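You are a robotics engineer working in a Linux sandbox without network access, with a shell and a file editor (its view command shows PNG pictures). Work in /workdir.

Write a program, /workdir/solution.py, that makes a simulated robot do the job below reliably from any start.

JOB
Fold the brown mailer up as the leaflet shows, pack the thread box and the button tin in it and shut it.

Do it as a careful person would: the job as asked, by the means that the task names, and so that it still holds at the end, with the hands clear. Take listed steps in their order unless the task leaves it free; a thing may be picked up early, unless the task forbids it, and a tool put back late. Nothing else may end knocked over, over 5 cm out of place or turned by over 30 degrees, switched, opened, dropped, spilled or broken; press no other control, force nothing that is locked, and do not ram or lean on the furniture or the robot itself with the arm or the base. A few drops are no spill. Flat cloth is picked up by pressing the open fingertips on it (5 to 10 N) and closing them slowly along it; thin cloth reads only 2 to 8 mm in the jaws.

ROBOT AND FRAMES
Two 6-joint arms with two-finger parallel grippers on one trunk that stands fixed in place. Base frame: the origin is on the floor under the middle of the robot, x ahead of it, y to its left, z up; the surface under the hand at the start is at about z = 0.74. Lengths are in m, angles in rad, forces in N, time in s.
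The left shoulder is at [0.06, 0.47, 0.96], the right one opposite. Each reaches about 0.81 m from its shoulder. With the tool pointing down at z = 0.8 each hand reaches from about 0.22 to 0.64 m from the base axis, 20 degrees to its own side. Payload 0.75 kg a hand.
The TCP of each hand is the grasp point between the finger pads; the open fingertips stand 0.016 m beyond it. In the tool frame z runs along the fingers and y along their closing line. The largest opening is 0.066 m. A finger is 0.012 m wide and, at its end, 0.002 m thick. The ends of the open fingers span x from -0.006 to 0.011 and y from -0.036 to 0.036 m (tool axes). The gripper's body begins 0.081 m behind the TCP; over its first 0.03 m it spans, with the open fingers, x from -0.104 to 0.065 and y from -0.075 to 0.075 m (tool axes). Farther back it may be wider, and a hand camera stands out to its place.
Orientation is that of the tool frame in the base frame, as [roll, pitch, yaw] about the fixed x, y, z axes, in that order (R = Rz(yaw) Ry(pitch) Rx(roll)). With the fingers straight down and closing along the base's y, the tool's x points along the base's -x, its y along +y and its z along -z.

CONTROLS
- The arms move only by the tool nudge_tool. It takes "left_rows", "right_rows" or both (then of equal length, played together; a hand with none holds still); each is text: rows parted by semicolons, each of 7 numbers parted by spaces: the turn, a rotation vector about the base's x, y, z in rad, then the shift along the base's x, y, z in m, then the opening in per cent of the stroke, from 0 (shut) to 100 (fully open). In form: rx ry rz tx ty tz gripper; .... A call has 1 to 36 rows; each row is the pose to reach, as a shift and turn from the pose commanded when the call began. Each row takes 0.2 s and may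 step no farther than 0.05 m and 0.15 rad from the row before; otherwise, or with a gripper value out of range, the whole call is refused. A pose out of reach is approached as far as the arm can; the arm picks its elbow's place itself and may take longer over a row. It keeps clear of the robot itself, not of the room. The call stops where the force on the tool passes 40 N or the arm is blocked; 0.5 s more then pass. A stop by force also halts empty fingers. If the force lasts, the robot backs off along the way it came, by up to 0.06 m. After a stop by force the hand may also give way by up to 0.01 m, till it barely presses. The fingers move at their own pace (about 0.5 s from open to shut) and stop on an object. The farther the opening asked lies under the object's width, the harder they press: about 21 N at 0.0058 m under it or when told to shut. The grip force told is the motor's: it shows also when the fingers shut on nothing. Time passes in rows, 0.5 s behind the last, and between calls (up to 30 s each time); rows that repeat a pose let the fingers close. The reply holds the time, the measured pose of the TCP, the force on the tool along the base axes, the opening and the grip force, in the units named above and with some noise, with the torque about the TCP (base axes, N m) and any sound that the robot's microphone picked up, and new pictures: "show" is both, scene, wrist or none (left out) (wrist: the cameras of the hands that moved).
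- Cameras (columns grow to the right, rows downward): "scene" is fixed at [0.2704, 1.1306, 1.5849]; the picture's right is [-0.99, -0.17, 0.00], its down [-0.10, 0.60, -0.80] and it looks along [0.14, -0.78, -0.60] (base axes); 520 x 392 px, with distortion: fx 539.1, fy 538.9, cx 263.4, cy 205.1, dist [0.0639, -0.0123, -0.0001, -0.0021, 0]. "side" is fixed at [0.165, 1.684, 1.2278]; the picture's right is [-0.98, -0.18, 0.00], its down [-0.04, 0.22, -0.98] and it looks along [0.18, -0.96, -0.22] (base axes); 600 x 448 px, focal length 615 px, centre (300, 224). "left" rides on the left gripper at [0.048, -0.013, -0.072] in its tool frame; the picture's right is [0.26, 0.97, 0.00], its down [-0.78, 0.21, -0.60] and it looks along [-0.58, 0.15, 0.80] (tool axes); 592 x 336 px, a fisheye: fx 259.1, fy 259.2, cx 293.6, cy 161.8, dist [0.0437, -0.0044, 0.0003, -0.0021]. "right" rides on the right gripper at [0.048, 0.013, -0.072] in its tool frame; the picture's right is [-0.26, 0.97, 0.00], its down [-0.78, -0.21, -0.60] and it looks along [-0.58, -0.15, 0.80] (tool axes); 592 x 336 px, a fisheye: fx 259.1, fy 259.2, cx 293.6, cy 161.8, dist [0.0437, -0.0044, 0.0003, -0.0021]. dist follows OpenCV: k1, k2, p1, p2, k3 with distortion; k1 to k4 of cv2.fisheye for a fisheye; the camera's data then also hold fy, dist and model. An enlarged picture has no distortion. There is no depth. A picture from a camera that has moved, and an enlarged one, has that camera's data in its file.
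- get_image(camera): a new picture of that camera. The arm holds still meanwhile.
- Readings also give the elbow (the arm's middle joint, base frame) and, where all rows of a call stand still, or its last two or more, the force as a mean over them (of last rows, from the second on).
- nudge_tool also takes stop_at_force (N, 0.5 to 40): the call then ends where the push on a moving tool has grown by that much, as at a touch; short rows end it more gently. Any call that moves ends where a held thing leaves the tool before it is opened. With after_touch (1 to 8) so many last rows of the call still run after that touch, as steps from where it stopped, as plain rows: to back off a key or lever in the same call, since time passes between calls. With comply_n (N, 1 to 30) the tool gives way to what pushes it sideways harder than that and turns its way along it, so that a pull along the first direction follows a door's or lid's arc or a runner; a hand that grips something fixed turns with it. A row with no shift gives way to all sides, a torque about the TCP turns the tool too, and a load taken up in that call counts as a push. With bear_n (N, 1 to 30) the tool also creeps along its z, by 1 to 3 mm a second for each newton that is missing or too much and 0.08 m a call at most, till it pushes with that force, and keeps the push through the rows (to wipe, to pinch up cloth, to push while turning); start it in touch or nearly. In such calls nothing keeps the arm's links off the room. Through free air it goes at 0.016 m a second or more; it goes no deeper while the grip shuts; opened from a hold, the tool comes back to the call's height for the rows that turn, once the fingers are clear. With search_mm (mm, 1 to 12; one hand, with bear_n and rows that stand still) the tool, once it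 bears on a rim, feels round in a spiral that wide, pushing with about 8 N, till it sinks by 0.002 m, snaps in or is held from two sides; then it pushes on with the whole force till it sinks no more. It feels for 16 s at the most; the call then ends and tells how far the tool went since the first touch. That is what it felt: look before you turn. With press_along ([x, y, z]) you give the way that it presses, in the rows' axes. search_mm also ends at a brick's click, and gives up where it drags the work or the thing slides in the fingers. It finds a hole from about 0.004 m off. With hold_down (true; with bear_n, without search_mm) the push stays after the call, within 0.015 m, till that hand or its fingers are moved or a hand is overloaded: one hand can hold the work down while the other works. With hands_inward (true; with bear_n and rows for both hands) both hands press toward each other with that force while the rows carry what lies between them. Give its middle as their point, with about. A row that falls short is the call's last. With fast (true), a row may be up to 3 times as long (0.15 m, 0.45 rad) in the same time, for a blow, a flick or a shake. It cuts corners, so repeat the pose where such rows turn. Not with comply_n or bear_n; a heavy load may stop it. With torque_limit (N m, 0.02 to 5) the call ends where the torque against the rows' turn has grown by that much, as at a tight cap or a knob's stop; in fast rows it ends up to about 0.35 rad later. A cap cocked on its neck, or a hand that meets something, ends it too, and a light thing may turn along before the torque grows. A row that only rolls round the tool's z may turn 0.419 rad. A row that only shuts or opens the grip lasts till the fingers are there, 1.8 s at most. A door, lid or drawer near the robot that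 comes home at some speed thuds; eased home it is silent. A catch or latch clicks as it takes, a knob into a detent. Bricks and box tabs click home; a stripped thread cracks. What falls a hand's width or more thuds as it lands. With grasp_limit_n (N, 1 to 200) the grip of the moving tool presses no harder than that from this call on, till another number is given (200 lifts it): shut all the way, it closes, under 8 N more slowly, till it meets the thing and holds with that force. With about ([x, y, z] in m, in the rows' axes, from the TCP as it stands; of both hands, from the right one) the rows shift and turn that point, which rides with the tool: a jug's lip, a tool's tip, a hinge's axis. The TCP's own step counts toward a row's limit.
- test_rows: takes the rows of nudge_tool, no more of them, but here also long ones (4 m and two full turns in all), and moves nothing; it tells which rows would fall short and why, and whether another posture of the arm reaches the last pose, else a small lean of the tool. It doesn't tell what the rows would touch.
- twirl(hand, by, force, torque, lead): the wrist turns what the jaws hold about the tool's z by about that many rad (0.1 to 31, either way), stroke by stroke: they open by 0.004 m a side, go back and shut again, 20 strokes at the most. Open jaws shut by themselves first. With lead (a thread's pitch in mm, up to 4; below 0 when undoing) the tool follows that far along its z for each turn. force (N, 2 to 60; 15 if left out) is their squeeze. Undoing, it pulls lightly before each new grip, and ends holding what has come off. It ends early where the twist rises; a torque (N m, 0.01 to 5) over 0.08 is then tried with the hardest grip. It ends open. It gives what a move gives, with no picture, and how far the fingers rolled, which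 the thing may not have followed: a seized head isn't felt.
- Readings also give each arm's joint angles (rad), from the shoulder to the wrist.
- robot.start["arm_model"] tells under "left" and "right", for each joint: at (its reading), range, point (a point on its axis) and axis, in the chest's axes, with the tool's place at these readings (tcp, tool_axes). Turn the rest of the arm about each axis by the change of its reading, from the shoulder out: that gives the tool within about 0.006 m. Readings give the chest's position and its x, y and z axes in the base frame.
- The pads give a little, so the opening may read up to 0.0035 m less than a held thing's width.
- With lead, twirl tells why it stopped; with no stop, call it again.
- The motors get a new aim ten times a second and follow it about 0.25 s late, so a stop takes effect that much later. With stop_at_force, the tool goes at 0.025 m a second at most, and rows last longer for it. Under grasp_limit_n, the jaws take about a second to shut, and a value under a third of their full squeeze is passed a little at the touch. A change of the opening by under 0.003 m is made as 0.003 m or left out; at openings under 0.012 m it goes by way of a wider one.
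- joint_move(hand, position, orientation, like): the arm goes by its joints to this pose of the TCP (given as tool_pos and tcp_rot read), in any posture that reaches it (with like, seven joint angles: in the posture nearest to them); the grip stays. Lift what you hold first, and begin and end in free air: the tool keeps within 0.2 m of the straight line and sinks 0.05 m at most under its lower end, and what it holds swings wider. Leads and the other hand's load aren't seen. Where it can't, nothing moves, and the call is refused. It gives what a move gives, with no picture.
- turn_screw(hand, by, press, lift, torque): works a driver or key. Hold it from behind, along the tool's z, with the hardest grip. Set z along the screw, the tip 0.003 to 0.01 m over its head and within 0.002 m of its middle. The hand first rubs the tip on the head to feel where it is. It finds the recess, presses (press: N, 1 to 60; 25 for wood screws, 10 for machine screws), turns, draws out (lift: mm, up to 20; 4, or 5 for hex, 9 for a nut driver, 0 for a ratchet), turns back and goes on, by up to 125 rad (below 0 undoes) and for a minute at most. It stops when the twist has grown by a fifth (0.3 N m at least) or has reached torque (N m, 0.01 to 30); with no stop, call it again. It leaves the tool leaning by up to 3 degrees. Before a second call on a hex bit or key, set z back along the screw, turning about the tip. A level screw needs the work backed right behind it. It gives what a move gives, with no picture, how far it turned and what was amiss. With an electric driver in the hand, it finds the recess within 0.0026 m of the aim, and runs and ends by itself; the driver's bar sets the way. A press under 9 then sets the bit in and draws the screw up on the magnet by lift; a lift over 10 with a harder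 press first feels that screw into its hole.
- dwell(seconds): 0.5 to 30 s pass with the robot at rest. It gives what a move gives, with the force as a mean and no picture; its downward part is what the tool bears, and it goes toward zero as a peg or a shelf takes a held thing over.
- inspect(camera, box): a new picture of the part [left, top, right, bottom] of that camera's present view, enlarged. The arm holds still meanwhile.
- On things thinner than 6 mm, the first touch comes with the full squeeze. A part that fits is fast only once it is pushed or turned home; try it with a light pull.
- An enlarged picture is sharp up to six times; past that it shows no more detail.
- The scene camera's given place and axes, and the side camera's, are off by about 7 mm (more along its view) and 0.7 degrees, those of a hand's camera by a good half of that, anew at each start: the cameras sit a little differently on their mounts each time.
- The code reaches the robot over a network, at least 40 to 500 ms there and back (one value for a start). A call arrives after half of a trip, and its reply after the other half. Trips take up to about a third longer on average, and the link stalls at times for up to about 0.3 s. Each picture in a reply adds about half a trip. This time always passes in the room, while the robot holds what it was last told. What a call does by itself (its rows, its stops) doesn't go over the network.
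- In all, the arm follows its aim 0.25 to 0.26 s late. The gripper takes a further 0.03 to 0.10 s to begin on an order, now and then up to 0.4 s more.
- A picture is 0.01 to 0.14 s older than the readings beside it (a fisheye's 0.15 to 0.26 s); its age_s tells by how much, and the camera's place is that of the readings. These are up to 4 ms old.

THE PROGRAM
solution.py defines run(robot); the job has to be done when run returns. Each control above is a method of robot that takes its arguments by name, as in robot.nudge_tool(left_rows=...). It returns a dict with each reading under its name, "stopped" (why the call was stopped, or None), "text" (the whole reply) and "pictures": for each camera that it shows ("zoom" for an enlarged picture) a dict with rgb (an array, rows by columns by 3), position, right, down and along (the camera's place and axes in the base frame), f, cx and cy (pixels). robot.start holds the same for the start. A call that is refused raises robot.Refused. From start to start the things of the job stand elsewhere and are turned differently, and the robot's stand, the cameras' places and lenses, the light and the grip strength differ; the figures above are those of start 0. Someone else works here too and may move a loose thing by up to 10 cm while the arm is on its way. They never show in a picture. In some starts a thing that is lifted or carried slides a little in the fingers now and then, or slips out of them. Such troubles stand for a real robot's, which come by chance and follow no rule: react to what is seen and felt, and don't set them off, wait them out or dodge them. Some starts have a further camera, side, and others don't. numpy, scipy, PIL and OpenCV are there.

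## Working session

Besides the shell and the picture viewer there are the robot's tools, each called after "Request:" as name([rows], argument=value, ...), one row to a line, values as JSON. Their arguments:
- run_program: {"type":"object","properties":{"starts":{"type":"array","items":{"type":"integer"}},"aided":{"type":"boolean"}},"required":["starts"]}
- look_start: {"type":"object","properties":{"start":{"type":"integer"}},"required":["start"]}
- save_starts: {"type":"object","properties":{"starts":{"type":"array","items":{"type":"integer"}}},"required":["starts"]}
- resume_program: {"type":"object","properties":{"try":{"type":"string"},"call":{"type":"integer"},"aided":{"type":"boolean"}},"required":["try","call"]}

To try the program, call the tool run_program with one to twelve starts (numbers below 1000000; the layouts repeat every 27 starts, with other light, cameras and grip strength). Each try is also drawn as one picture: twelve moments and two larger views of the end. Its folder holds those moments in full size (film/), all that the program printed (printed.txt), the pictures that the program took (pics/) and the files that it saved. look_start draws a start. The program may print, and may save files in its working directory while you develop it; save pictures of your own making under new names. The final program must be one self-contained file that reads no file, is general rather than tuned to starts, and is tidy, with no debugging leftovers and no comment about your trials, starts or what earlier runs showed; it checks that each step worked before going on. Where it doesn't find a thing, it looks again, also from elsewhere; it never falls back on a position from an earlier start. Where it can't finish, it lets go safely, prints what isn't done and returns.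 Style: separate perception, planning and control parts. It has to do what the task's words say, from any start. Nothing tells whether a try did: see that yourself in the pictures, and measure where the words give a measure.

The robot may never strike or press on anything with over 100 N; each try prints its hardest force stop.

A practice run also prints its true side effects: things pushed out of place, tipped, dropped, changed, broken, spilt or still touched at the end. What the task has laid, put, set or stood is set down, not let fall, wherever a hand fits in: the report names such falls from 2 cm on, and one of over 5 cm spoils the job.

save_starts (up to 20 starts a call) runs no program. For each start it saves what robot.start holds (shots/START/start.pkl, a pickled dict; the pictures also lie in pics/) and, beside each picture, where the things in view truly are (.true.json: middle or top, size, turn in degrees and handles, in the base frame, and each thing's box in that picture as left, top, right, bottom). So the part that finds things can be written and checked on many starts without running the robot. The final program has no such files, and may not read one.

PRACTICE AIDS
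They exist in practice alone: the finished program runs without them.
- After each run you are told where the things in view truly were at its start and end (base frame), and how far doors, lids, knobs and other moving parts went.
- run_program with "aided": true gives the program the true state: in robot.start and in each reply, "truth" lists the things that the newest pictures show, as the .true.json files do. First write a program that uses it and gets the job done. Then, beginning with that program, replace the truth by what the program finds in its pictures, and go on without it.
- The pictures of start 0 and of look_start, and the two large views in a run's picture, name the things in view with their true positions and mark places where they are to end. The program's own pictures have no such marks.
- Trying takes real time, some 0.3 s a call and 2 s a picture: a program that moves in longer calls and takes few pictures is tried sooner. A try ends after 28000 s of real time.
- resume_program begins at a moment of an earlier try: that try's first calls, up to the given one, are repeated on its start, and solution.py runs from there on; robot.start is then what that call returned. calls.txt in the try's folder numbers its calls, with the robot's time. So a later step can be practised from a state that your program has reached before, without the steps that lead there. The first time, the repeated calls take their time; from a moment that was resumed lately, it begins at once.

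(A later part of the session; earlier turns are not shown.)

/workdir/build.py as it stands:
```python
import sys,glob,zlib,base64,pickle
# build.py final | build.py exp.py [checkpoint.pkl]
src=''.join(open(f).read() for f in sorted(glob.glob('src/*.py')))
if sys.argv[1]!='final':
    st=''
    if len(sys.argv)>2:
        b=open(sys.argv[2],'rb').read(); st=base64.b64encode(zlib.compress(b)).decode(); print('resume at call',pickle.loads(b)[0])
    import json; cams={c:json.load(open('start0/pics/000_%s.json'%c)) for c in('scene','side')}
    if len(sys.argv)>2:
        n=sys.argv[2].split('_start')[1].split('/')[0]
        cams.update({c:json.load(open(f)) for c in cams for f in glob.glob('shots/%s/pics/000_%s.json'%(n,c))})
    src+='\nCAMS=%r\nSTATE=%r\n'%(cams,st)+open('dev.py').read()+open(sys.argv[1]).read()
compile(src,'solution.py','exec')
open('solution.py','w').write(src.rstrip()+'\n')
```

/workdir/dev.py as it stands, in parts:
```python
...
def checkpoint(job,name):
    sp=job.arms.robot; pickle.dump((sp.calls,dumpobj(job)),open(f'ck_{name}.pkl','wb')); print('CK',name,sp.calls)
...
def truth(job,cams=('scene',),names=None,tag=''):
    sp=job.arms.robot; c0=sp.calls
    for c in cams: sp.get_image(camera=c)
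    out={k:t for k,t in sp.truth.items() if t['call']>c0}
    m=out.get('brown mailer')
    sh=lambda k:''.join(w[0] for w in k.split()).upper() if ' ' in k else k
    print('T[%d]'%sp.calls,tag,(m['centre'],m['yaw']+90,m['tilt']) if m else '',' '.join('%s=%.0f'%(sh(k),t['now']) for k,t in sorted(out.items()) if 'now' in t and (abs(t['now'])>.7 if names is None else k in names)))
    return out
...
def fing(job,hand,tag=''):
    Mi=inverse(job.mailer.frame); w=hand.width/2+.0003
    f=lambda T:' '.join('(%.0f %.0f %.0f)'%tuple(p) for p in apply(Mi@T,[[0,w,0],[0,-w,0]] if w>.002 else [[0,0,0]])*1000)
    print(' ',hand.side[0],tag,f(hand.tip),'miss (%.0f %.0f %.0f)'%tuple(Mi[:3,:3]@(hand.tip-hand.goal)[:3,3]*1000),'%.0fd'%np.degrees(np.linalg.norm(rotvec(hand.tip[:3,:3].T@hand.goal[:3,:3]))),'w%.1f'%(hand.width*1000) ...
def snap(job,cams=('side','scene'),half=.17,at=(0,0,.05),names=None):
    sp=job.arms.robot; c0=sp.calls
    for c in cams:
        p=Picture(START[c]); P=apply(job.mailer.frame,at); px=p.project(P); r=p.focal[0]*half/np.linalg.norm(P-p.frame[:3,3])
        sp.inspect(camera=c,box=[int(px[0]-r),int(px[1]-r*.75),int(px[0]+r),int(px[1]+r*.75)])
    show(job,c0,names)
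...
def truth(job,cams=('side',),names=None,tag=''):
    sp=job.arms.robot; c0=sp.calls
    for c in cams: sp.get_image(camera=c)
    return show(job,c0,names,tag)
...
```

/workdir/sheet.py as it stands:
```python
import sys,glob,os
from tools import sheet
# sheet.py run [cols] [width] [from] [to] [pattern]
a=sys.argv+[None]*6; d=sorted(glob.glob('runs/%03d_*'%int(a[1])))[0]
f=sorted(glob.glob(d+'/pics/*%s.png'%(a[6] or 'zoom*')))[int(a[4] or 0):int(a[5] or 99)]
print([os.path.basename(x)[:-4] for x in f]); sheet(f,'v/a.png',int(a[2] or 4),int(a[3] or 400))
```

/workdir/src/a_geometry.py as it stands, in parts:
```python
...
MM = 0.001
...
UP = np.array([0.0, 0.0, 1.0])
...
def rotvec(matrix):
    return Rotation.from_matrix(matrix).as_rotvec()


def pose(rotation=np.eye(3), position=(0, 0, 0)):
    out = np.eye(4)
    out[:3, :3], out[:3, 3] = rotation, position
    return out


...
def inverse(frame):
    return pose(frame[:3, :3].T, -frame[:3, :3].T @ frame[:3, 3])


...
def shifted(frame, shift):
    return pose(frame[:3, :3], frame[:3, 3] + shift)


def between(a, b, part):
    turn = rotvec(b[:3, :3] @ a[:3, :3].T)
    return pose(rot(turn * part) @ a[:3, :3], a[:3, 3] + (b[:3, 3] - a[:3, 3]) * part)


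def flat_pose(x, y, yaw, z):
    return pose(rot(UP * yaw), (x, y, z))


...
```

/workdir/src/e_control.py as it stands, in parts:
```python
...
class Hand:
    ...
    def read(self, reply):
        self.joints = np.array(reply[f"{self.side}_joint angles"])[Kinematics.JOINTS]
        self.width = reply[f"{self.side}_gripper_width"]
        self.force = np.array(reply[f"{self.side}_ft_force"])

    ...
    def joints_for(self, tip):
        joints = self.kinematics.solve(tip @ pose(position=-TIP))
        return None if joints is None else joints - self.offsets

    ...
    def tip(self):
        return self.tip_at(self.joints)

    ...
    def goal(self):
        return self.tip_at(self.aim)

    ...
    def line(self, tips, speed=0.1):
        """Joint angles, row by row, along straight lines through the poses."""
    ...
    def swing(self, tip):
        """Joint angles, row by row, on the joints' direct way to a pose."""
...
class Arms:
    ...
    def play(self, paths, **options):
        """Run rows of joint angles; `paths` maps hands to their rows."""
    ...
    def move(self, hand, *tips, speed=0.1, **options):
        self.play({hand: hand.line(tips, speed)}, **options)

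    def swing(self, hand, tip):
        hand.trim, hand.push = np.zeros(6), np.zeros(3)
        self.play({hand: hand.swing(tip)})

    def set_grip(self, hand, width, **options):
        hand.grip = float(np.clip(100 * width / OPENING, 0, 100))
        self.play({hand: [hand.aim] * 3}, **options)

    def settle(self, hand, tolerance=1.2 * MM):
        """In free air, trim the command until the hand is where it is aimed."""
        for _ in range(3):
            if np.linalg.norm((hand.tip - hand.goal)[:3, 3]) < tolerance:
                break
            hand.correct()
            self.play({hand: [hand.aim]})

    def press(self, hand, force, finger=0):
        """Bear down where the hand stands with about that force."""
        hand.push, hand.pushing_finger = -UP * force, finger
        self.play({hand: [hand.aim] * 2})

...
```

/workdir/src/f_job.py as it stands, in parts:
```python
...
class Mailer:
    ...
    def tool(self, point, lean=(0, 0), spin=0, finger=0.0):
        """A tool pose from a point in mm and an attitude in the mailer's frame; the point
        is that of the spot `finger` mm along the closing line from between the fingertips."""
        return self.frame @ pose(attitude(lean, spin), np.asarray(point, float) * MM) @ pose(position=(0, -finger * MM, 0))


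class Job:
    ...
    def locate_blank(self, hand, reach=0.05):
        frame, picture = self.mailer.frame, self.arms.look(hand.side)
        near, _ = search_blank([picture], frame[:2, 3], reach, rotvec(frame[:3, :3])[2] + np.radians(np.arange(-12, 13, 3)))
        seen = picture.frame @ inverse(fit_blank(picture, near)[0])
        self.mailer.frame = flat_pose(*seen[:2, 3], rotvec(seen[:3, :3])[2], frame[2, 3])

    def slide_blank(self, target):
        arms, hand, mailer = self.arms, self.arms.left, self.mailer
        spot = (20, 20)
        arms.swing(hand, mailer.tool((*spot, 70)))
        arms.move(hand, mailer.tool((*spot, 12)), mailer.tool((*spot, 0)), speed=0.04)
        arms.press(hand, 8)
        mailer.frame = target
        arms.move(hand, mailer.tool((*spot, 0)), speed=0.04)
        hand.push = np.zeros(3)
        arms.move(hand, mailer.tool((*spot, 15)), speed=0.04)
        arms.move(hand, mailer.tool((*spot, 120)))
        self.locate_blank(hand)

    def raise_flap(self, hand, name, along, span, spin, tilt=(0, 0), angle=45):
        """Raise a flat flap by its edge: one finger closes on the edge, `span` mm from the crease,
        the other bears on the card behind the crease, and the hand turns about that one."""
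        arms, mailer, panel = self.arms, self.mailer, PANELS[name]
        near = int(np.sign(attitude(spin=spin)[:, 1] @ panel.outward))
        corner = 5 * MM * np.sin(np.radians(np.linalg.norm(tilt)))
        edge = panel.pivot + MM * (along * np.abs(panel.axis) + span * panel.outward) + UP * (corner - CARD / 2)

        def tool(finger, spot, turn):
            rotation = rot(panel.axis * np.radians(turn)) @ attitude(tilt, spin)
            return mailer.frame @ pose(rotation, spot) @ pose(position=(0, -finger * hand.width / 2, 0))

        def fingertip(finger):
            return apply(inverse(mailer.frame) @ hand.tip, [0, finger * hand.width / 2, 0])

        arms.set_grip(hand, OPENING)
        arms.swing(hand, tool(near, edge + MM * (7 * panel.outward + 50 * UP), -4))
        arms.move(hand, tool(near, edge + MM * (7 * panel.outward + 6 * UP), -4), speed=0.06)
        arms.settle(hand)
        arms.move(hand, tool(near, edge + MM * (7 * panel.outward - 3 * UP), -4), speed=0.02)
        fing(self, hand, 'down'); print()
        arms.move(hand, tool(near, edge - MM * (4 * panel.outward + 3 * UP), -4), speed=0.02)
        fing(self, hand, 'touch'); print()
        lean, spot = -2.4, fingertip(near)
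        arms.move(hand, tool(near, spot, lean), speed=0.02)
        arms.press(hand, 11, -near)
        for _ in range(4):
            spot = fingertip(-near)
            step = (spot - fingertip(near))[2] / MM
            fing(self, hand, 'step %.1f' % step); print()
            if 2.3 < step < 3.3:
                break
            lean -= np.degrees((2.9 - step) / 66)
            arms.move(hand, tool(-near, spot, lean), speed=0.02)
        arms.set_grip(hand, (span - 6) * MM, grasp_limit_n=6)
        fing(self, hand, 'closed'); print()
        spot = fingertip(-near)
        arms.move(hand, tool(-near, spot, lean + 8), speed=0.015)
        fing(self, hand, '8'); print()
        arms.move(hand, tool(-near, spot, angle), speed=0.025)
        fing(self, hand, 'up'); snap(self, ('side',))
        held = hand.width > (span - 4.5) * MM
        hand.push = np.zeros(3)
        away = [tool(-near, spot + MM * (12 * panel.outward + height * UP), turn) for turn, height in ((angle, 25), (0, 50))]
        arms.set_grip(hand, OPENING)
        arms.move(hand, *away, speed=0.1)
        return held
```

View /workdir/v/a.png

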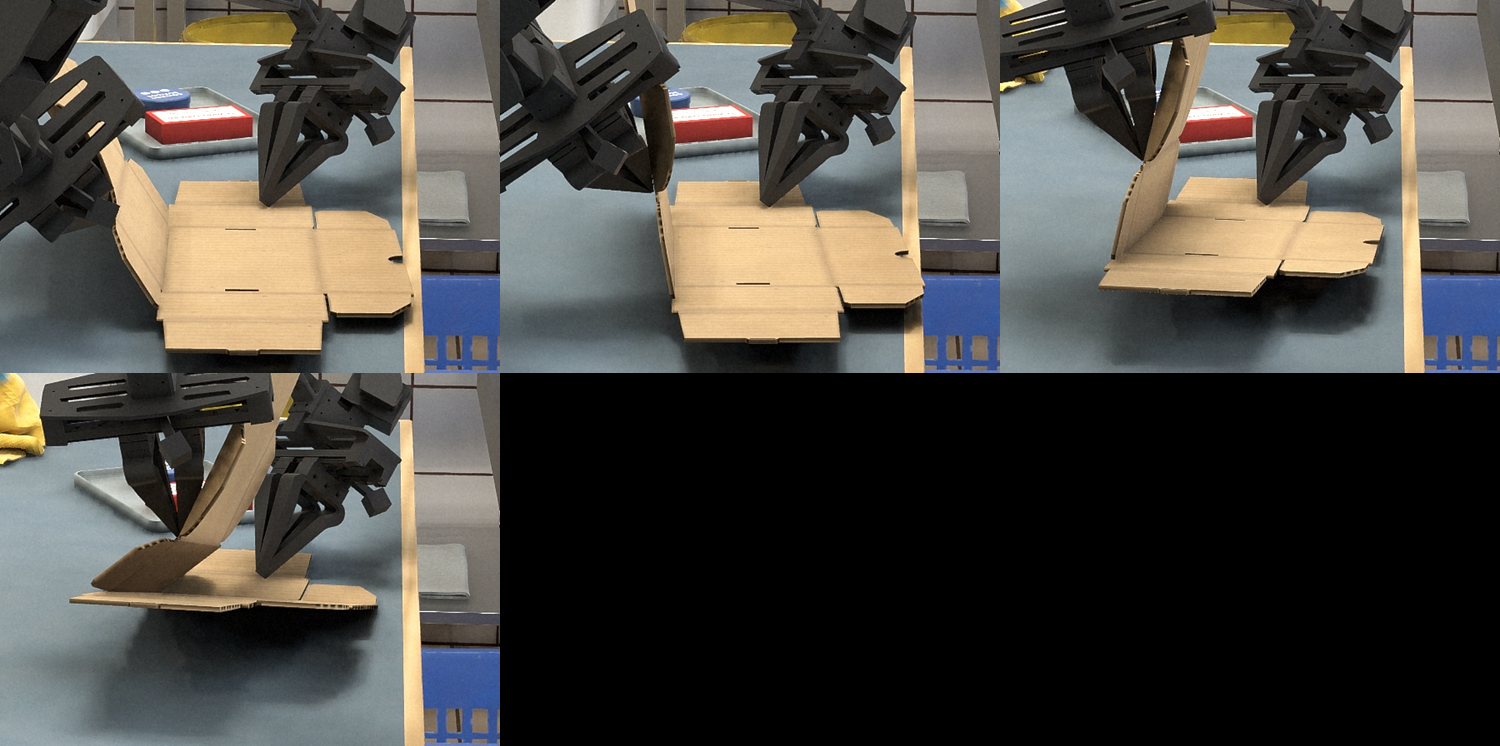

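```bash
cd /workdir
cat > exp.py <<'E'
def arc(e,a,r,v,off=-1.5,lid=0):
    a=np.radians(a); b=a+np.radians(lid); return (e*(51.5+59*np.cos(a)+(r-59)*np.cos(b)-off*np.sin(b)),v,59*np.sin(a)+(r-59)*np.sin(b)+off*np.cos(b))
def experiment(job):
    A=job.arms; L,R=A.left,A.right; M=job.mailer
    def hold(p,le,sp):
        R.push=np.zeros(3); A.move(R,shifted(R.goal,UP*.025),M.tool((*p,30),le,sp),M.tool((*p,12),le,sp),speed=.1); A.settle(R); A.move(R,M.tool((*p,4),le,sp),speed=.02); A.press(R,13); fing(job,R,'hold'); truth(job)
    S=lambda p,sp=0,le=(0,55):M.tool(p,le,sp,33.3)
    A.move(L,S(arc(1,35,73,64,-2.5),-30),S(arc(1,35,73,150,-2.5),-30),speed=.1); truth(job)
    A.set_grip(L,0)
    hold((-15,-140),(-30,-30),30)
    checkpoint(job,'hold2')
    W=lambda a,r,v,le,sp,lid=0:M.tool(arc(1,a,r,v,-4,lid),le,sp)
    path=[(25,95,150,(20,55),-60),(25,95,50,(20,55),-60),(55,95,50,(20,55),-60,5),(75,95,50,(25,50),-70,10),(92,92,50,(28,40),-80,15),(105,88,50,(25,25),-90,18),(122,83,50,(15,18),-90,18),(135,79,50,(8,15),-90,18),(150,76,50,(0,10),-90,18),(161,74,50,(0,10),-90,18)]
    for i,j in ((0,3),(3,5),(5,7),(7,8),(8,10)):
        A.move(L,*[W(*p) for p in path[i:j]],speed=.07); fing(job,L,path[j-1][0]); snap(job,('side',))
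    A.move(L,*[W(*p) for p in [(135,80,50,(8,15),-90,10),(105,85,50,(28,25),-90),(80,85,50,(35,35),-90),(70,85,160,(30,35),-90)]],speed=.08)
    fing(job,L,'out'); snap(job)
E
python build.py exp.py runs/028_start20/ck_relax.pkl
```

```text
resume at call 83
```

Request:
resume_program(try="028_start20", call=83, aided=true)

```text
start 20: the program ran to its end; ended at 200 s after 23 calls; force stops 0; side effects: parcel right side is still touched; picture: runs/030_start20/film.png
truly, at the start (base frame, m): brown mailer middle [0.335, 0.095, 0.741], turned -80.0 degrees; thread box middle [0.421, -0.202, 0.753], turned 24.0 degrees; brown mailer inside top [0.339, 0.095, 0.743], turned -80.0 degrees; button tin middle [0.461, -0.277, 0.752], turned 38.0 degrees; brown mailer back wall middle [0.415, 0.109, 0.741], turned to -0.0 degrees (shut 90.0, open 0.0); brown mailer front wall middle [0.256, 0.08, 0.741], turned to -0.0 degrees (shut 90.0, open 0.0); brown mailer left outer wall middle [0.314, 0.211, 0.741], turned to -0.0 degrees (shut 90.0, open 0.0); brown mailer right outer wall middle [0.356, -0.022, 0.741], turned to -0.0 degrees (shut 90.0, open 0.0); brown mailer left back ear middle [0.394, 0.214, 0.741], turned to 0.0 degrees (shut 90.0, open 0.0); brown mailer left front ear middle [0.238, 0.186, 0.741], turned to -0.0 degrees (shut 90.0, open 0.0); brown mailer right back ear middle [0.432, 0.003, 0.741], turned to 0.0 degrees (shut 90.0, open 0.0); brown mailer right front ear middle [0.276, -0.025, 0.741], turned to -0.0 degrees (shut 90.0, open 0.0); brown mailer left wall top middle [0.308, 0.243, 0.741], turned to -0.0 degrees (shut 90.0, open 0.0); brown mailer right wall top middle [0.362, -0.054, 0.741], turned to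 -0.0 degrees (shut 90.0, open 0.0); brown mailer lid middle [0.493, 0.123, 0.741], turned to -0.0 degrees (shut 90.0, open 0.0); brown mailer left inner wall middle [0.303, 0.275, 0.741], turned to -0.0 degrees (shut 90.0, open 0.0)
truly, at the end (base frame, m): brown mailer middle [0.349, 0.151, 0.742], turned -81.0 degrees; thread box middle [0.421, -0.202, 0.753], turned 24.0 degrees; brown mailer inside top [0.352, 0.152, 0.743], turned -81.0 degrees; button tin middle [0.461, -0.277, 0.752], turned 38.0 degrees; brown mailer right wall top middle [0.372, 0.002, 0.742], turned to 1.0 degrees (shut 90.0, open 0.0); brown mailer right outer wall middle [0.367, 0.035, 0.741], turned to -0.0 degrees (shut 90.0, open 0.0); brown mailer right inner wall middle [0.377, -0.029, 0.742], turned to -0.0 degrees (shut 90.0, open 0.0); brown mailer right front ear middle [0.287, 0.033, 0.742], turned to 1.4 degrees (shut 90.0, open 0.0); brown mailer left lid wing middle [0.405, 0.258, 0.849], turned to 20.5 degrees (shut 90.0, open 0.0); brown mailer right back ear middle [0.425, 0.054, 0.768], turned to -3.7 degrees (shut 90.0, open 0.0); brown mailer left back ear middle [0.392, 0.267, 0.768], turned to -3.6 degrees (shut 90.0, open 0.0); brown mailer right lid wing middle [0.443, 0.066, 0.847], turned to 0.0 degrees (shut 90.0, open 0.0); brown mailer left wall top middle [0.325, 0.3, 0.742], turned to 0.0 degrees (shut 90.0, open 0.0); brown mailer left inner wall middle [0.32, 0.332, 0.742], turned to -0.0 degrees (shut 90.0, open 0.0); brown mailer front wall middle [0.269, 0.139, 0.742], turned to 0.0 degrees (shut 90.0, open 0.0); brown mailer left outer wall middle [0.33, 0.268, 0.742], turned to 0.1 degrees (shut 90.0, open 0.0)
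truly, parts that move: brown mailer back wall turns from 90 (shut) to 0 (open) degrees: -0 at the start, -0 to 142.8 on the way, 142.8 at the end; brown mailer front wall turns from 90 (shut) to 0 (open) degrees: -0 at the start, -0 to -0 on the way, 0 at the end; brown mailer left outer wall turns from 90 (shut) to 0 (open) degrees: -0 at the start, -0 to 0.1 on the way, 0.1 at the end; brown mailer right outer wall turns from 90 (shut) to 0 (open) degrees: -0 at the start, -0.1 to 2.6 on the way, -0 at the end; brown mailer left back ear turns from 90 (shut) to 0 (open) degrees: 0 at the start, -9.4 to 0.1 on the way, -3.6 at the end; brown mailer left front ear turns from 90 (shut) to 0 (open) degrees: -0 at the start, -0 to -0 on the way, -0 at the end; brown mailer right back ear turns from 90 (shut) to 0 (open) degrees: 0 at the start, -10.2 to 0 on the way, -3.7 at the end; brown mailer right front ear turns from 90 (shut) to 0 (open) degrees: -0 at the start, -0 to 2.4 on the way, 1.4 at the end
T[85]  (362 151 741 y4 t0) BW=39 LLW=20
  r hold (-16 -139 5) miss (-1 1 1) 1d w0.0 F(-3 -7 20) T[93]  (362 149 742 y4 t0) LLW=20
CK hold2 93
  l 55 (107 51 75) miss (0 1 -3) 0d w0.0 F(12 -2 -7) T[95]  (362 149 746 y4 t3) BW=60 LLW=23 RFE=2 ROW=3
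  l 92 (48 56 90) miss (5 6 -2) 1d w0.0 F(9 -1 -4) T[97]  (355 150 745 y7 t2) BW=88 LLW=20 lid=3 RFE=2 ROW=2
  l 122 (7 52 71) miss (3 2 2) 0d w0.0 F(11 -5 -2) T[99]  (354 151 742 y7 t0) BW=117 LLW=20 lid=3
  l 135 (-4 51 57) miss (2 1 3) 1d w0.1 F(8 -4 -2) T[101]  (354 151 742 y7 t0) BW=130 LLW=20 lid=3
  l 161 (-5 47 39) miss (14 -3 16) 3d w0.0 F(4 2 26) T[103]  (354 151 741 y7 t0) BW=143 LBE=-9 LLW=20 lid=4 RBE=-10
  l out (83 162 78) miss (-1 2 -0) 0d w0.1 F(12 -2 -4) T[106]  (349 151 742 y9 t0) LBE=-4 LLW=20 RBE=-4
CK end 106
```

```bash
cd /workdir && python sheet.py 30 3 500
```

```text
['125_zoom', '127_zoom', '130_zoom', '132_zoom', '134_zoom', '136_zoom', '137_zoom']
```

View /workdir/v/a.png

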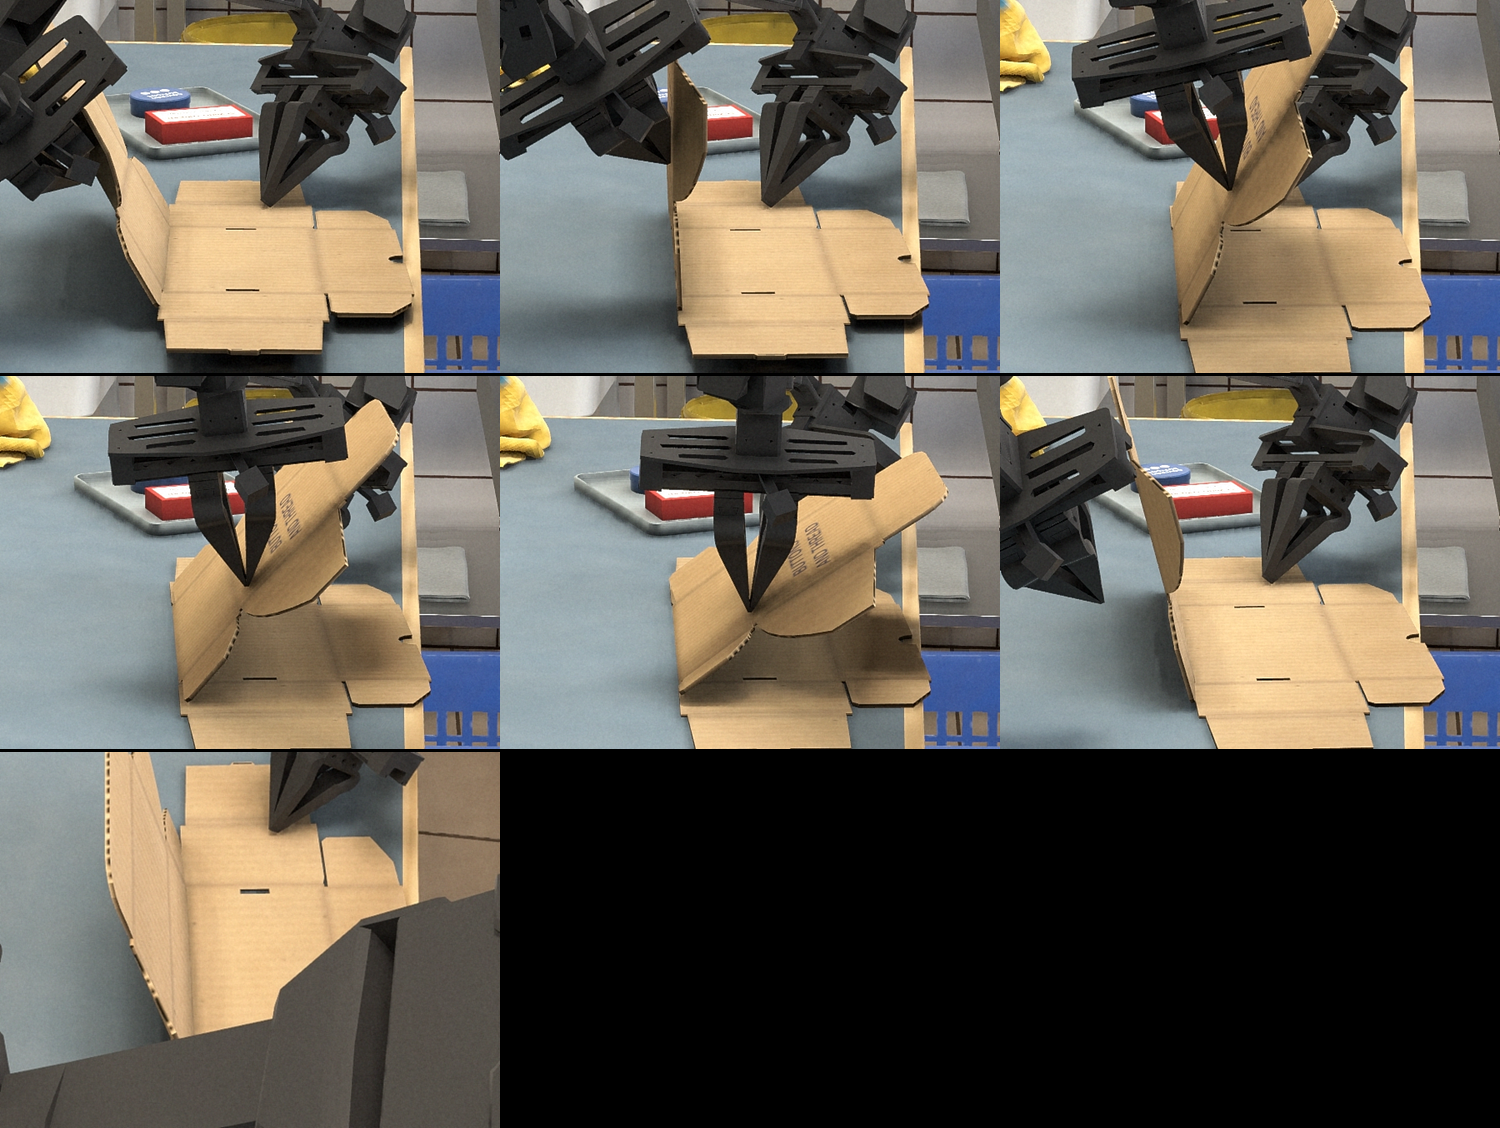

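```bash
cd /workdir
cat > exp.py <<'E'
def arc(e,a,r,v,off=-1.5,lid=0):
    a=np.radians(a); b=a+np.radians(lid); return (e*(51.5+59*np.cos(a)+(r-59)*np.cos(b)-off*np.sin(b)),v,59*np.sin(a)+(r-59)*np.sin(b)+off*np.cos(b))
def experiment(job):
    A=job.arms; L,R=A.left,A.right; M=job.mailer
    W=lambda a,r,v,le,sp,lid=0:M.tool(arc(1,a,r,v,-4,lid),le,sp)
    path=[(25,95,150,(20,55),-60),(25,95,50,(20,55),-60),(55,95,50,(20,55),-60),(75,95,50,(25,50),-70),(92,93,50,(28,40),-80),(105,90,50,(25,25),-90),(122,87,50,(15,18),-90),(135,84,50,(8,15),-90),(154,82,50,(0,10),-90)]
    A.move(L,*[W(*p) for p in path],speed=.09); fing(job,L,'end'); truth(job,('side',))
    back=[(135,84,50,(8,15),-90),(105,85,50,(25,25),-90),(80,85,50,(35,35),-90),(65,85,50,(35,40),-90)]
    for d in (0,0,10,30,30):
        if d: A.robot.dwell(seconds=d); truth(job,tag='held %d'%d)
        A.move(L,*[W(*p) for p in back],speed=.12); truth(job,('side','right'),tag='rest')
        A.move(L,*[W(*p) for p in back[::-1]+path[-1:]],speed=.12); fing(job,L,'end'); truth(job)
    A.move(L,*[W(*p) for p in back],speed=.12); truth(job,('side','right'),tag='rest')
    A.robot.dwell(seconds=30); truth(job,('side','right'),tag='rest 30')
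    checkpoint(job,'back')
E
python build.py exp.py runs/030_start20/ck_hold2.pkl
```

```text
resume at call 93
```

Request:
resume_program(try="030_start20", call=93, aided=true)

```text
start 20: the program ran to its end; ended at 337 s after 39 calls; force stops 0; side effects: parcel right side is still touched; picture: runs/031_start20/film.png
truly, at the start (base frame, m): brown mailer middle [0.335, 0.095, 0.741], turned -80.0 degrees; thread box middle [0.421, -0.202, 0.753], turned 24.0 degrees; brown mailer inside top [0.339, 0.095, 0.743], turned -80.0 degrees; button tin middle [0.461, -0.277, 0.752], turned 38.0 degrees; brown mailer back wall middle [0.415, 0.109, 0.741], turned to -0.0 degrees (shut 90.0, open 0.0); brown mailer front wall middle [0.256, 0.08, 0.741], turned to -0.0 degrees (shut 90.0, open 0.0); brown mailer left outer wall middle [0.314, 0.211, 0.741], turned to -0.0 degrees (shut 90.0, open 0.0); brown mailer right outer wall middle [0.356, -0.022, 0.741], turned to -0.0 degrees (shut 90.0, open 0.0); brown mailer left back ear middle [0.394, 0.214, 0.741], turned to 0.0 degrees (shut 90.0, open 0.0); brown mailer left front ear middle [0.238, 0.186, 0.741], turned to -0.0 degrees (shut 90.0, open 0.0); brown mailer right back ear middle [0.432, 0.003, 0.741], turned to 0.0 degrees (shut 90.0, open 0.0); brown mailer right front ear middle [0.276, -0.025, 0.741], turned to -0.0 degrees (shut 90.0, open 0.0); brown mailer left wall top middle [0.308, 0.243, 0.741], turned to -0.0 degrees (shut 90.0, open 0.0); brown mailer right wall top middle [0.362, -0.054, 0.741], turned to -0.0 degrees (shut 90.0, open 0.0); brown mailer lid middle [0.493, 0.123, 0.741], turned to -0.0 degrees (shut 90.0, open 0.0); brown mailer left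 inner wall middle [0.303, 0.275, 0.741], turned to -0.0 degrees (shut 90.0, open 0.0)
truly, at the end (base frame, m): brown mailer middle [0.345, 0.151, 0.742], turned -79.0 degrees; thread box middle [0.421, -0.202, 0.753], turned 24.0 degrees; brown mailer inside top [0.349, 0.151, 0.743], turned -79.0 degrees; button tin middle [0.461, -0.277, 0.752], turned 38.0 degrees; brown mailer right wall top middle [0.373, 0.002, 0.742], turned to 0.8 degrees (shut 90.0, open 0.0); brown mailer right outer wall middle [0.367, 0.035, 0.741], turned to -0.0 degrees (shut 90.0, open 0.0); brown mailer right inner wall middle [0.379, -0.029, 0.742], turned to -0.0 degrees (shut 90.0, open 0.0); brown mailer right front ear middle [0.287, 0.03, 0.742], turned to 1.1 degrees (shut 90.0, open 0.0); brown mailer lid middle [0.412, 0.163, 0.849], turned to 1.4 degrees (shut 90.0, open 0.0); brown mailer left lid wing middle [0.387, 0.257, 0.85], turned to 20.4 degrees (shut 90.0, open 0.0); brown mailer right back ear middle [0.42, 0.055, 0.769], turned to -1.0 degrees (shut 90.0, open 0.0); brown mailer back wall middle [0.4, 0.161, 0.771], turned to 80.7 degrees (shut 90.0, open 0.0); brown mailer tuck flap middle [0.422, 0.165, 0.924], turned to -0.8 degrees (shut 90.0, open 0.0); brown mailer left back ear middle [0.381, 0.267, 0.769], turned to -0.8 degrees (shut 90.0, open 0.0); brown mailer right lid wing middle [0.43, 0.066, 0.849], turned to 0.0 degrees (shut 90.0, open 0.0); brown mailer front wall middle [0.266, 0.136, 0.742], turned to 0.0 degrees (shut 90.0, open 0.0)
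truly, parts that move: brown mailer back wall turns from 90 (shut) to 0 (open) degrees: -0 at the start, -0 to 138.8 on the way, 80.7 at the end; brown mailer front wall turns from 90 (shut) to 0 (open) degrees: -0 at the start, -0 to 0.1 on the way, 0 at the end; brown mailer left outer wall turns from 90 (shut) to 0 (open) degrees: -0 at the start, -1.2 to -0 on the way, -1.2 at the end; brown mailer right outer wall turns from 90 (shut) to 0 (open) degrees: -0 at the start, -0.1 to 1.9 on the way, -0 at the end; brown mailer left back ear turns from 90 (shut) to 0 (open) degrees: 0 at the start, -5.8 to 0.1 on the way, -0.8 at the end; brown mailer left front ear turns from 90 (shut) to 0 (open) degrees: -0 at the start, -0 to -0 on the way, 0 at the end; brown mailer right back ear turns from 90 (shut) to 0 (open) degrees: 0 at the start, -5.8 to 0 on the way, -1 at the end; brown mailer right front ear turns from 90 (shut) to 0 (open) degrees: -0 at the start, -0 to 1.8 on the way, 1.1 at the end
  l end (-13 50 48) miss (7 -0 8) 1d w0.0 F(7 -2 4) T[95]  (354 150 742 y7 t0) BW=139 LBE=-4 LLW=20 lid=7 RBE=-5
T[98] rest (353 151 742 y7 t0) BW=70 LLW=20
  l end (-13 50 47) miss (8 0 8) 1d w0.0 F(7 -4 4) T[100]  (353 151 742 y7 t0) BW=139 LBE=-5 LLW=20 lid=5 RBE=-5
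T[103] rest (351 151 742 y8 t0) BW=75 LLW=20
  l end (-14 51 47) miss (7 1 7) 1d w0.0 F(6 -4 3) T[105]  (351 151 742 y8 t0) BW=138 LBE=-4 LLW=20 lid=4 RBE=-5
T[107] held 10 (351 151 742 y8 t0) BW=139 LBE=-6 LLW=20 lid=4 RBE=-6
T[110] rest (350 151 742 y8 t0) BW=81 LLW=20
  l end (-14 50 47) miss (6 0 7) 1d w0.0 F(7 -3 4) T[112]  (350 151 742 y9 t0) BW=138 LBE=-4 LLW=20 lid=4 RBE=-4
T[114] held 30 (349 151 742 y9 t0) BW=138 LBE=-6 LLW=20 lid=4 RBE=-6
T[117] rest (348 151 742 y9 t0) BW=81 LLW=20
  l end (-14 51 45) miss (7 1 5) 1d w0.0 F(8 -4 2) T[119]  (348 151 742 y9 t0) BW=138 LBE=-3 LLW=20 RBE=-4
T[121] held 30 (347 151 742 y10 t0) BW=137 LBE=-4 LLW=20 RBE=-4
T[124] rest (346 151 742 y10 t0) BW=81 LLW=20
  l end (-14 56 45) miss (6 6 6) 6d w0.0 F(4 5 7) T[126]  (346 151 744 y10 t2) BW=138 LBE=-4 LLW=20 lid=-8 RBE=-5
T[129] rest (345 151 742 y11 t0) BW=81 LLW=20
T[132] rest 30 (345 151 742 y11 t0) BW=81 LLW=20
CK back 132
CK end 132
```

```bash
cd /workdir
python - <<'E'
import re
s=open('src/f_job.py').read()
a=s.index('    def slide_blank'); b=s.index('    def raise_flap')
new='''    def touch_down(self, hand, spot, lean, spin, force):
        """Bear on the flat card with the shut fingers."""
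        arms, tool = self.arms, lambda z: self.mailer.tool((*spot, z), lean, spin)
        hand.grip = 0.0
        arms.swing(hand, shifted(tool(20), -0.07 * tool(0)[:3, 2]))
        arms.move(hand, tool(20), tool(12))
        arms.settle(hand)
        arms.move(hand, tool(3), speed=0.02)
        arms.press(hand, force)

    def lift_off(self, *hands):
        for hand in hands:
            hand.push = np.zeros(3)
        ways = {hand: [shifted(hand.goal, 18 * MM * UP), shifted(hand.goal, 18 * MM * UP - 0.07 * hand.goal[:3, 2])] for hand in hands}
        self.arms.play({hand: hand.line(way[:1], 0.04) for hand, way in ways.items()})
        self.arms.play({hand: hand.line(way[1:]) for hand, way in ways.items()})

    def slide_blank(self, target):
        arms, mailer = self.arms, self.mailer
        holds = {arms.left: ((20, 115), (0, 0), 0), arms.right: ((10, -135), (-30, -30), 30)}
        for hand, hold in holds.items():
            self.touch_down(hand, *hold, 5)
            fing(self, hand, 'down')
        change = target @ inverse(mailer.frame)
        ends = {hand: change @ pose(hand.goal[:3, :3], np.r_[hand.tip[:2, 3], hand.goal[2, 3]]) for hand in holds}
        count = int(max(np.linalg.norm((ends[hand] - hand.goal)[:3, 3]) for hand in holds) / 0.008) + 2
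        arms.play({hand: [hand.joints_for(between(hand.goal, ends[hand], (k + 1) / count)) for k in range(count)] for hand in holds})
        mailer.frame = target
        for _ in range(2):
            print(); [fing(self, hand, 'slid') for hand in holds]; truth(self)
            misses = {hand: (ends[hand] - hand.tip)[:3, 3] * [1, 1, 0] for hand in holds}
            if max(map(np.linalg.norm, misses.values())) < 4 * MM:
                break
            arms.play({hand: hand.line([shifted(hand.goal, 0.8 * misses[hand])], 0.02) for hand in holds})
        print(); [fing(self, hand, 'slid') for hand in holds]; truth(self)
        for hand in holds:
            hand.aim = hand.joints_for(pose(hand.goal[:3, :3], np.r_[hand.tip[:2, 3], hand.goal[2, 3]]))
            hand.heading = np.zeros(6)
        arms.play({hand: [hand.aim] for hand in holds})
        self.lift_off(*holds)
        truth(self)

'''
s=s[:a]+new+s[b:]
for t in ("        fing(self, hand, 'down'); print()\n","        fing(self, hand, 'touch'); print()\n","            fing(self, hand, 'step %.1f' % step); print()\n","        fing(self, hand, '8'); print()\n"): s=s.replace(t,'')
open('src/f_job.py','w').write(s)
E
cat > exp.py <<'E'
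def experiment(job):
    A=job.arms; L,R=A.left,A.right; M=job.mailer
    job.slide_blank(flat_pose(.368,.16,0,M.frame[2,3]))
    job.locate_blank(L); print(M.frame[:3,3]*1000,np.degrees(rotvec(M.frame[:3,:3])))
    checkpoint(job,'slid')
    job.touch_down(R,(-15,-140),(-30,-30),30,12); fing(job,R,'hold'); truth(job)
    print(job.raise_flap(L,'front',-35,59,-90,(0,8),45)); truth(job)
    checkpoint(job,'fcomp')
    T=lambda u,z:M.tool((u,-35,z),(0,12),-90,-33.3)
    A.move(L,T(-118,50),T(-118,8),speed=.08)
    for P in ([(-108,10),(-98,22),(-85,34)],[(-72,42),(-55,47)],[(-36,45),(-23,36)],[(-13,23)]):
        A.move(L,*[T(*p) for p in P],speed=.04); fing(job,L); snap(job,('side',))
    A.robot.dwell(seconds=7)
    A.move(L,T(-30,42),T(-55,50),T(-70,55),T(-70,100),speed=.08); snap(job)
    checkpoint(job,'front')
E
python build.py exp.py runs/007_start20/ck_survey.pkl
```

```text
resume at call 29
```

Request:
resume_program(try="007_start20", call=29, aided=true)

```text
start 20: the program ran to its end; ended at 80 s after 7 calls; force stops 0; side effects: parcel left side is still touched; picture: runs/032_start20/film.png
truly, at the start (base frame, m): brown mailer middle [0.335, 0.095, 0.741], turned -80.0 degrees; thread box middle [0.421, -0.202, 0.753], turned 24.0 degrees; brown mailer inside top [0.339, 0.095, 0.743], turned -80.0 degrees; button tin middle [0.461, -0.277, 0.752], turned 38.0 degrees; brown mailer back wall middle [0.415, 0.109, 0.741], turned to -0.0 degrees (shut 90.0, open 0.0); brown mailer front wall middle [0.256, 0.08, 0.741], turned to -0.0 degrees (shut 90.0, open 0.0); brown mailer left outer wall middle [0.314, 0.211, 0.741], turned to -0.0 degrees (shut 90.0, open 0.0); brown mailer right outer wall middle [0.356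, -0.022, 0.741], turned to -0.0 degrees (shut 90.0, open 0.0); brown mailer left back ear middle [0.394, 0.214, 0.741], turned to 0.0 degrees (shut 90.0, open 0.0); brown mailer left front ear middle [0.238, 0.186, 0.741], turned to -0.0 degrees (shut 90.0, open 0.0); brown mailer right back ear middle [0.432, 0.003, 0.741], turned to 0.0 degrees (shut 90.0, open 0.0); brown mailer right front ear middle [0.276, -0.025, 0.741], turned to -0.0 degrees (shut 90.0, open 0.0); brown mailer left wall top middle [0.308, 0.243, 0.741], turned to -0.0 degrees (shut 90.0, open 0.0); brown mailer right wall top middle [0.362, -0.054, 0.741], turned to -0.0 degrees (shut 90.0, open 0.0); brown mailer lid middle [0.493, 0.123, 0.741], turned to -0.0 degrees (shut 90.0, open 0.0); brown mailer left inner wall middle [0.303, 0.275, 0.741], turned to -0.0 degrees (shut 90.0, open 0.0)
truly, at the end (base frame, m): brown mailer middle [0.335, 0.095, 0.742], turned -80.0 degrees; thread box middle [0.421, -0.202, 0.753], turned 24.0 degrees; brown mailer inside top [0.339, 0.095, 0.743], turned -80.0 degrees; button tin middle [0.461, -0.277, 0.752], turned 38.0 degrees; brown mailer left outer wall middle [0.314, 0.211, 0.741], turned to -0.0 degrees (shut 90.0, open 0.0); brown mailer left wall top middle [0.308, 0.243, 0.741], turned to 0.1 degrees (shut 90.0, open 0.0); brown mailer left back ear middle [0.394, 0.214, 0.741], turned to 0.0 degrees (shut 90.0, open 0.0); brown mailer left inner wall middle [0.303, 0.275, 0.742], turned to 0.0 degrees (shut 90.0, open 0.0); brown mailer left front ear middle [0.238, 0.186, 0.741], turned to 0.0 degrees (shut 90.0, open 0.0); brown mailer back wall middle [0.415, 0.109, 0.741], turned to 0.0 degrees (shut 90.0, open 0.0); brown mailer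 left lid wing middle [0.476, 0.22, 0.741], turned to 0.0 degrees (shut 90.0, open 0.0); brown mailer front wall middle [0.256, 0.08, 0.742], turned to -0.0 degrees (shut 90.0, open 0.0); brown mailer lid middle [0.493, 0.123, 0.742], turned to 0.0 degrees (shut 90.0, open 0.0); brown mailer right back ear middle [0.432, 0.003, 0.742], turned to -0.0 degrees (shut 90.0, open 0.0); brown mailer right outer wall middle [0.356, -0.022, 0.742], turned to -0.0 degrees (shut 90.0, open 0.0); brown mailer right front ear middle [0.276, -0.025, 0.742], turned to -0.0 degrees (shut 90.0, open 0.0)
truly, parts that move: brown mailer back wall turns from 90 (shut) to 0 (open) degrees: -0 at the start, -0 to -0 on the way, 0 at the end; brown mailer front wall turns from 90 (shut) to 0 (open) degrees: -0 at the start, -0 to -0 on the way, -0 at the end; brown mailer left outer wall turns from 90 (shut) to 0 (open) degrees: -0 at the start, -0 to -0 on the way, -0 at the end; brown mailer right outer wall turns from 90 (shut) to 0 (open) degrees: -0 at the start, -0 to -0 on the way, -0 at the end; brown mailer left back ear turns from 90 (shut) to 0 (open) degrees: 0 at the start, 0 to 0 on the way, 0 at the end; brown mailer left front ear turns from 90 (shut) to 0 (open) degrees: -0 at the start, -0 to -0 on the way, 0 at the end; brown mailer right back ear turns from 90 (shut) to 0 (open) degrees: 0 at the start, 0 to 0 on the way, -0 at the end; brown mailer right front ear turns from 90 (shut) to 0 (open) degrees: -0 at the start, -0 to -0 on the way, -0 at the end
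  l down (17 117 1) miss (-3 2 -2) 0d w0.0 F(2 -3 14) FAILURE the right hand cannot reach [ 0.3 -0.1  0.8]
CK end 36
```

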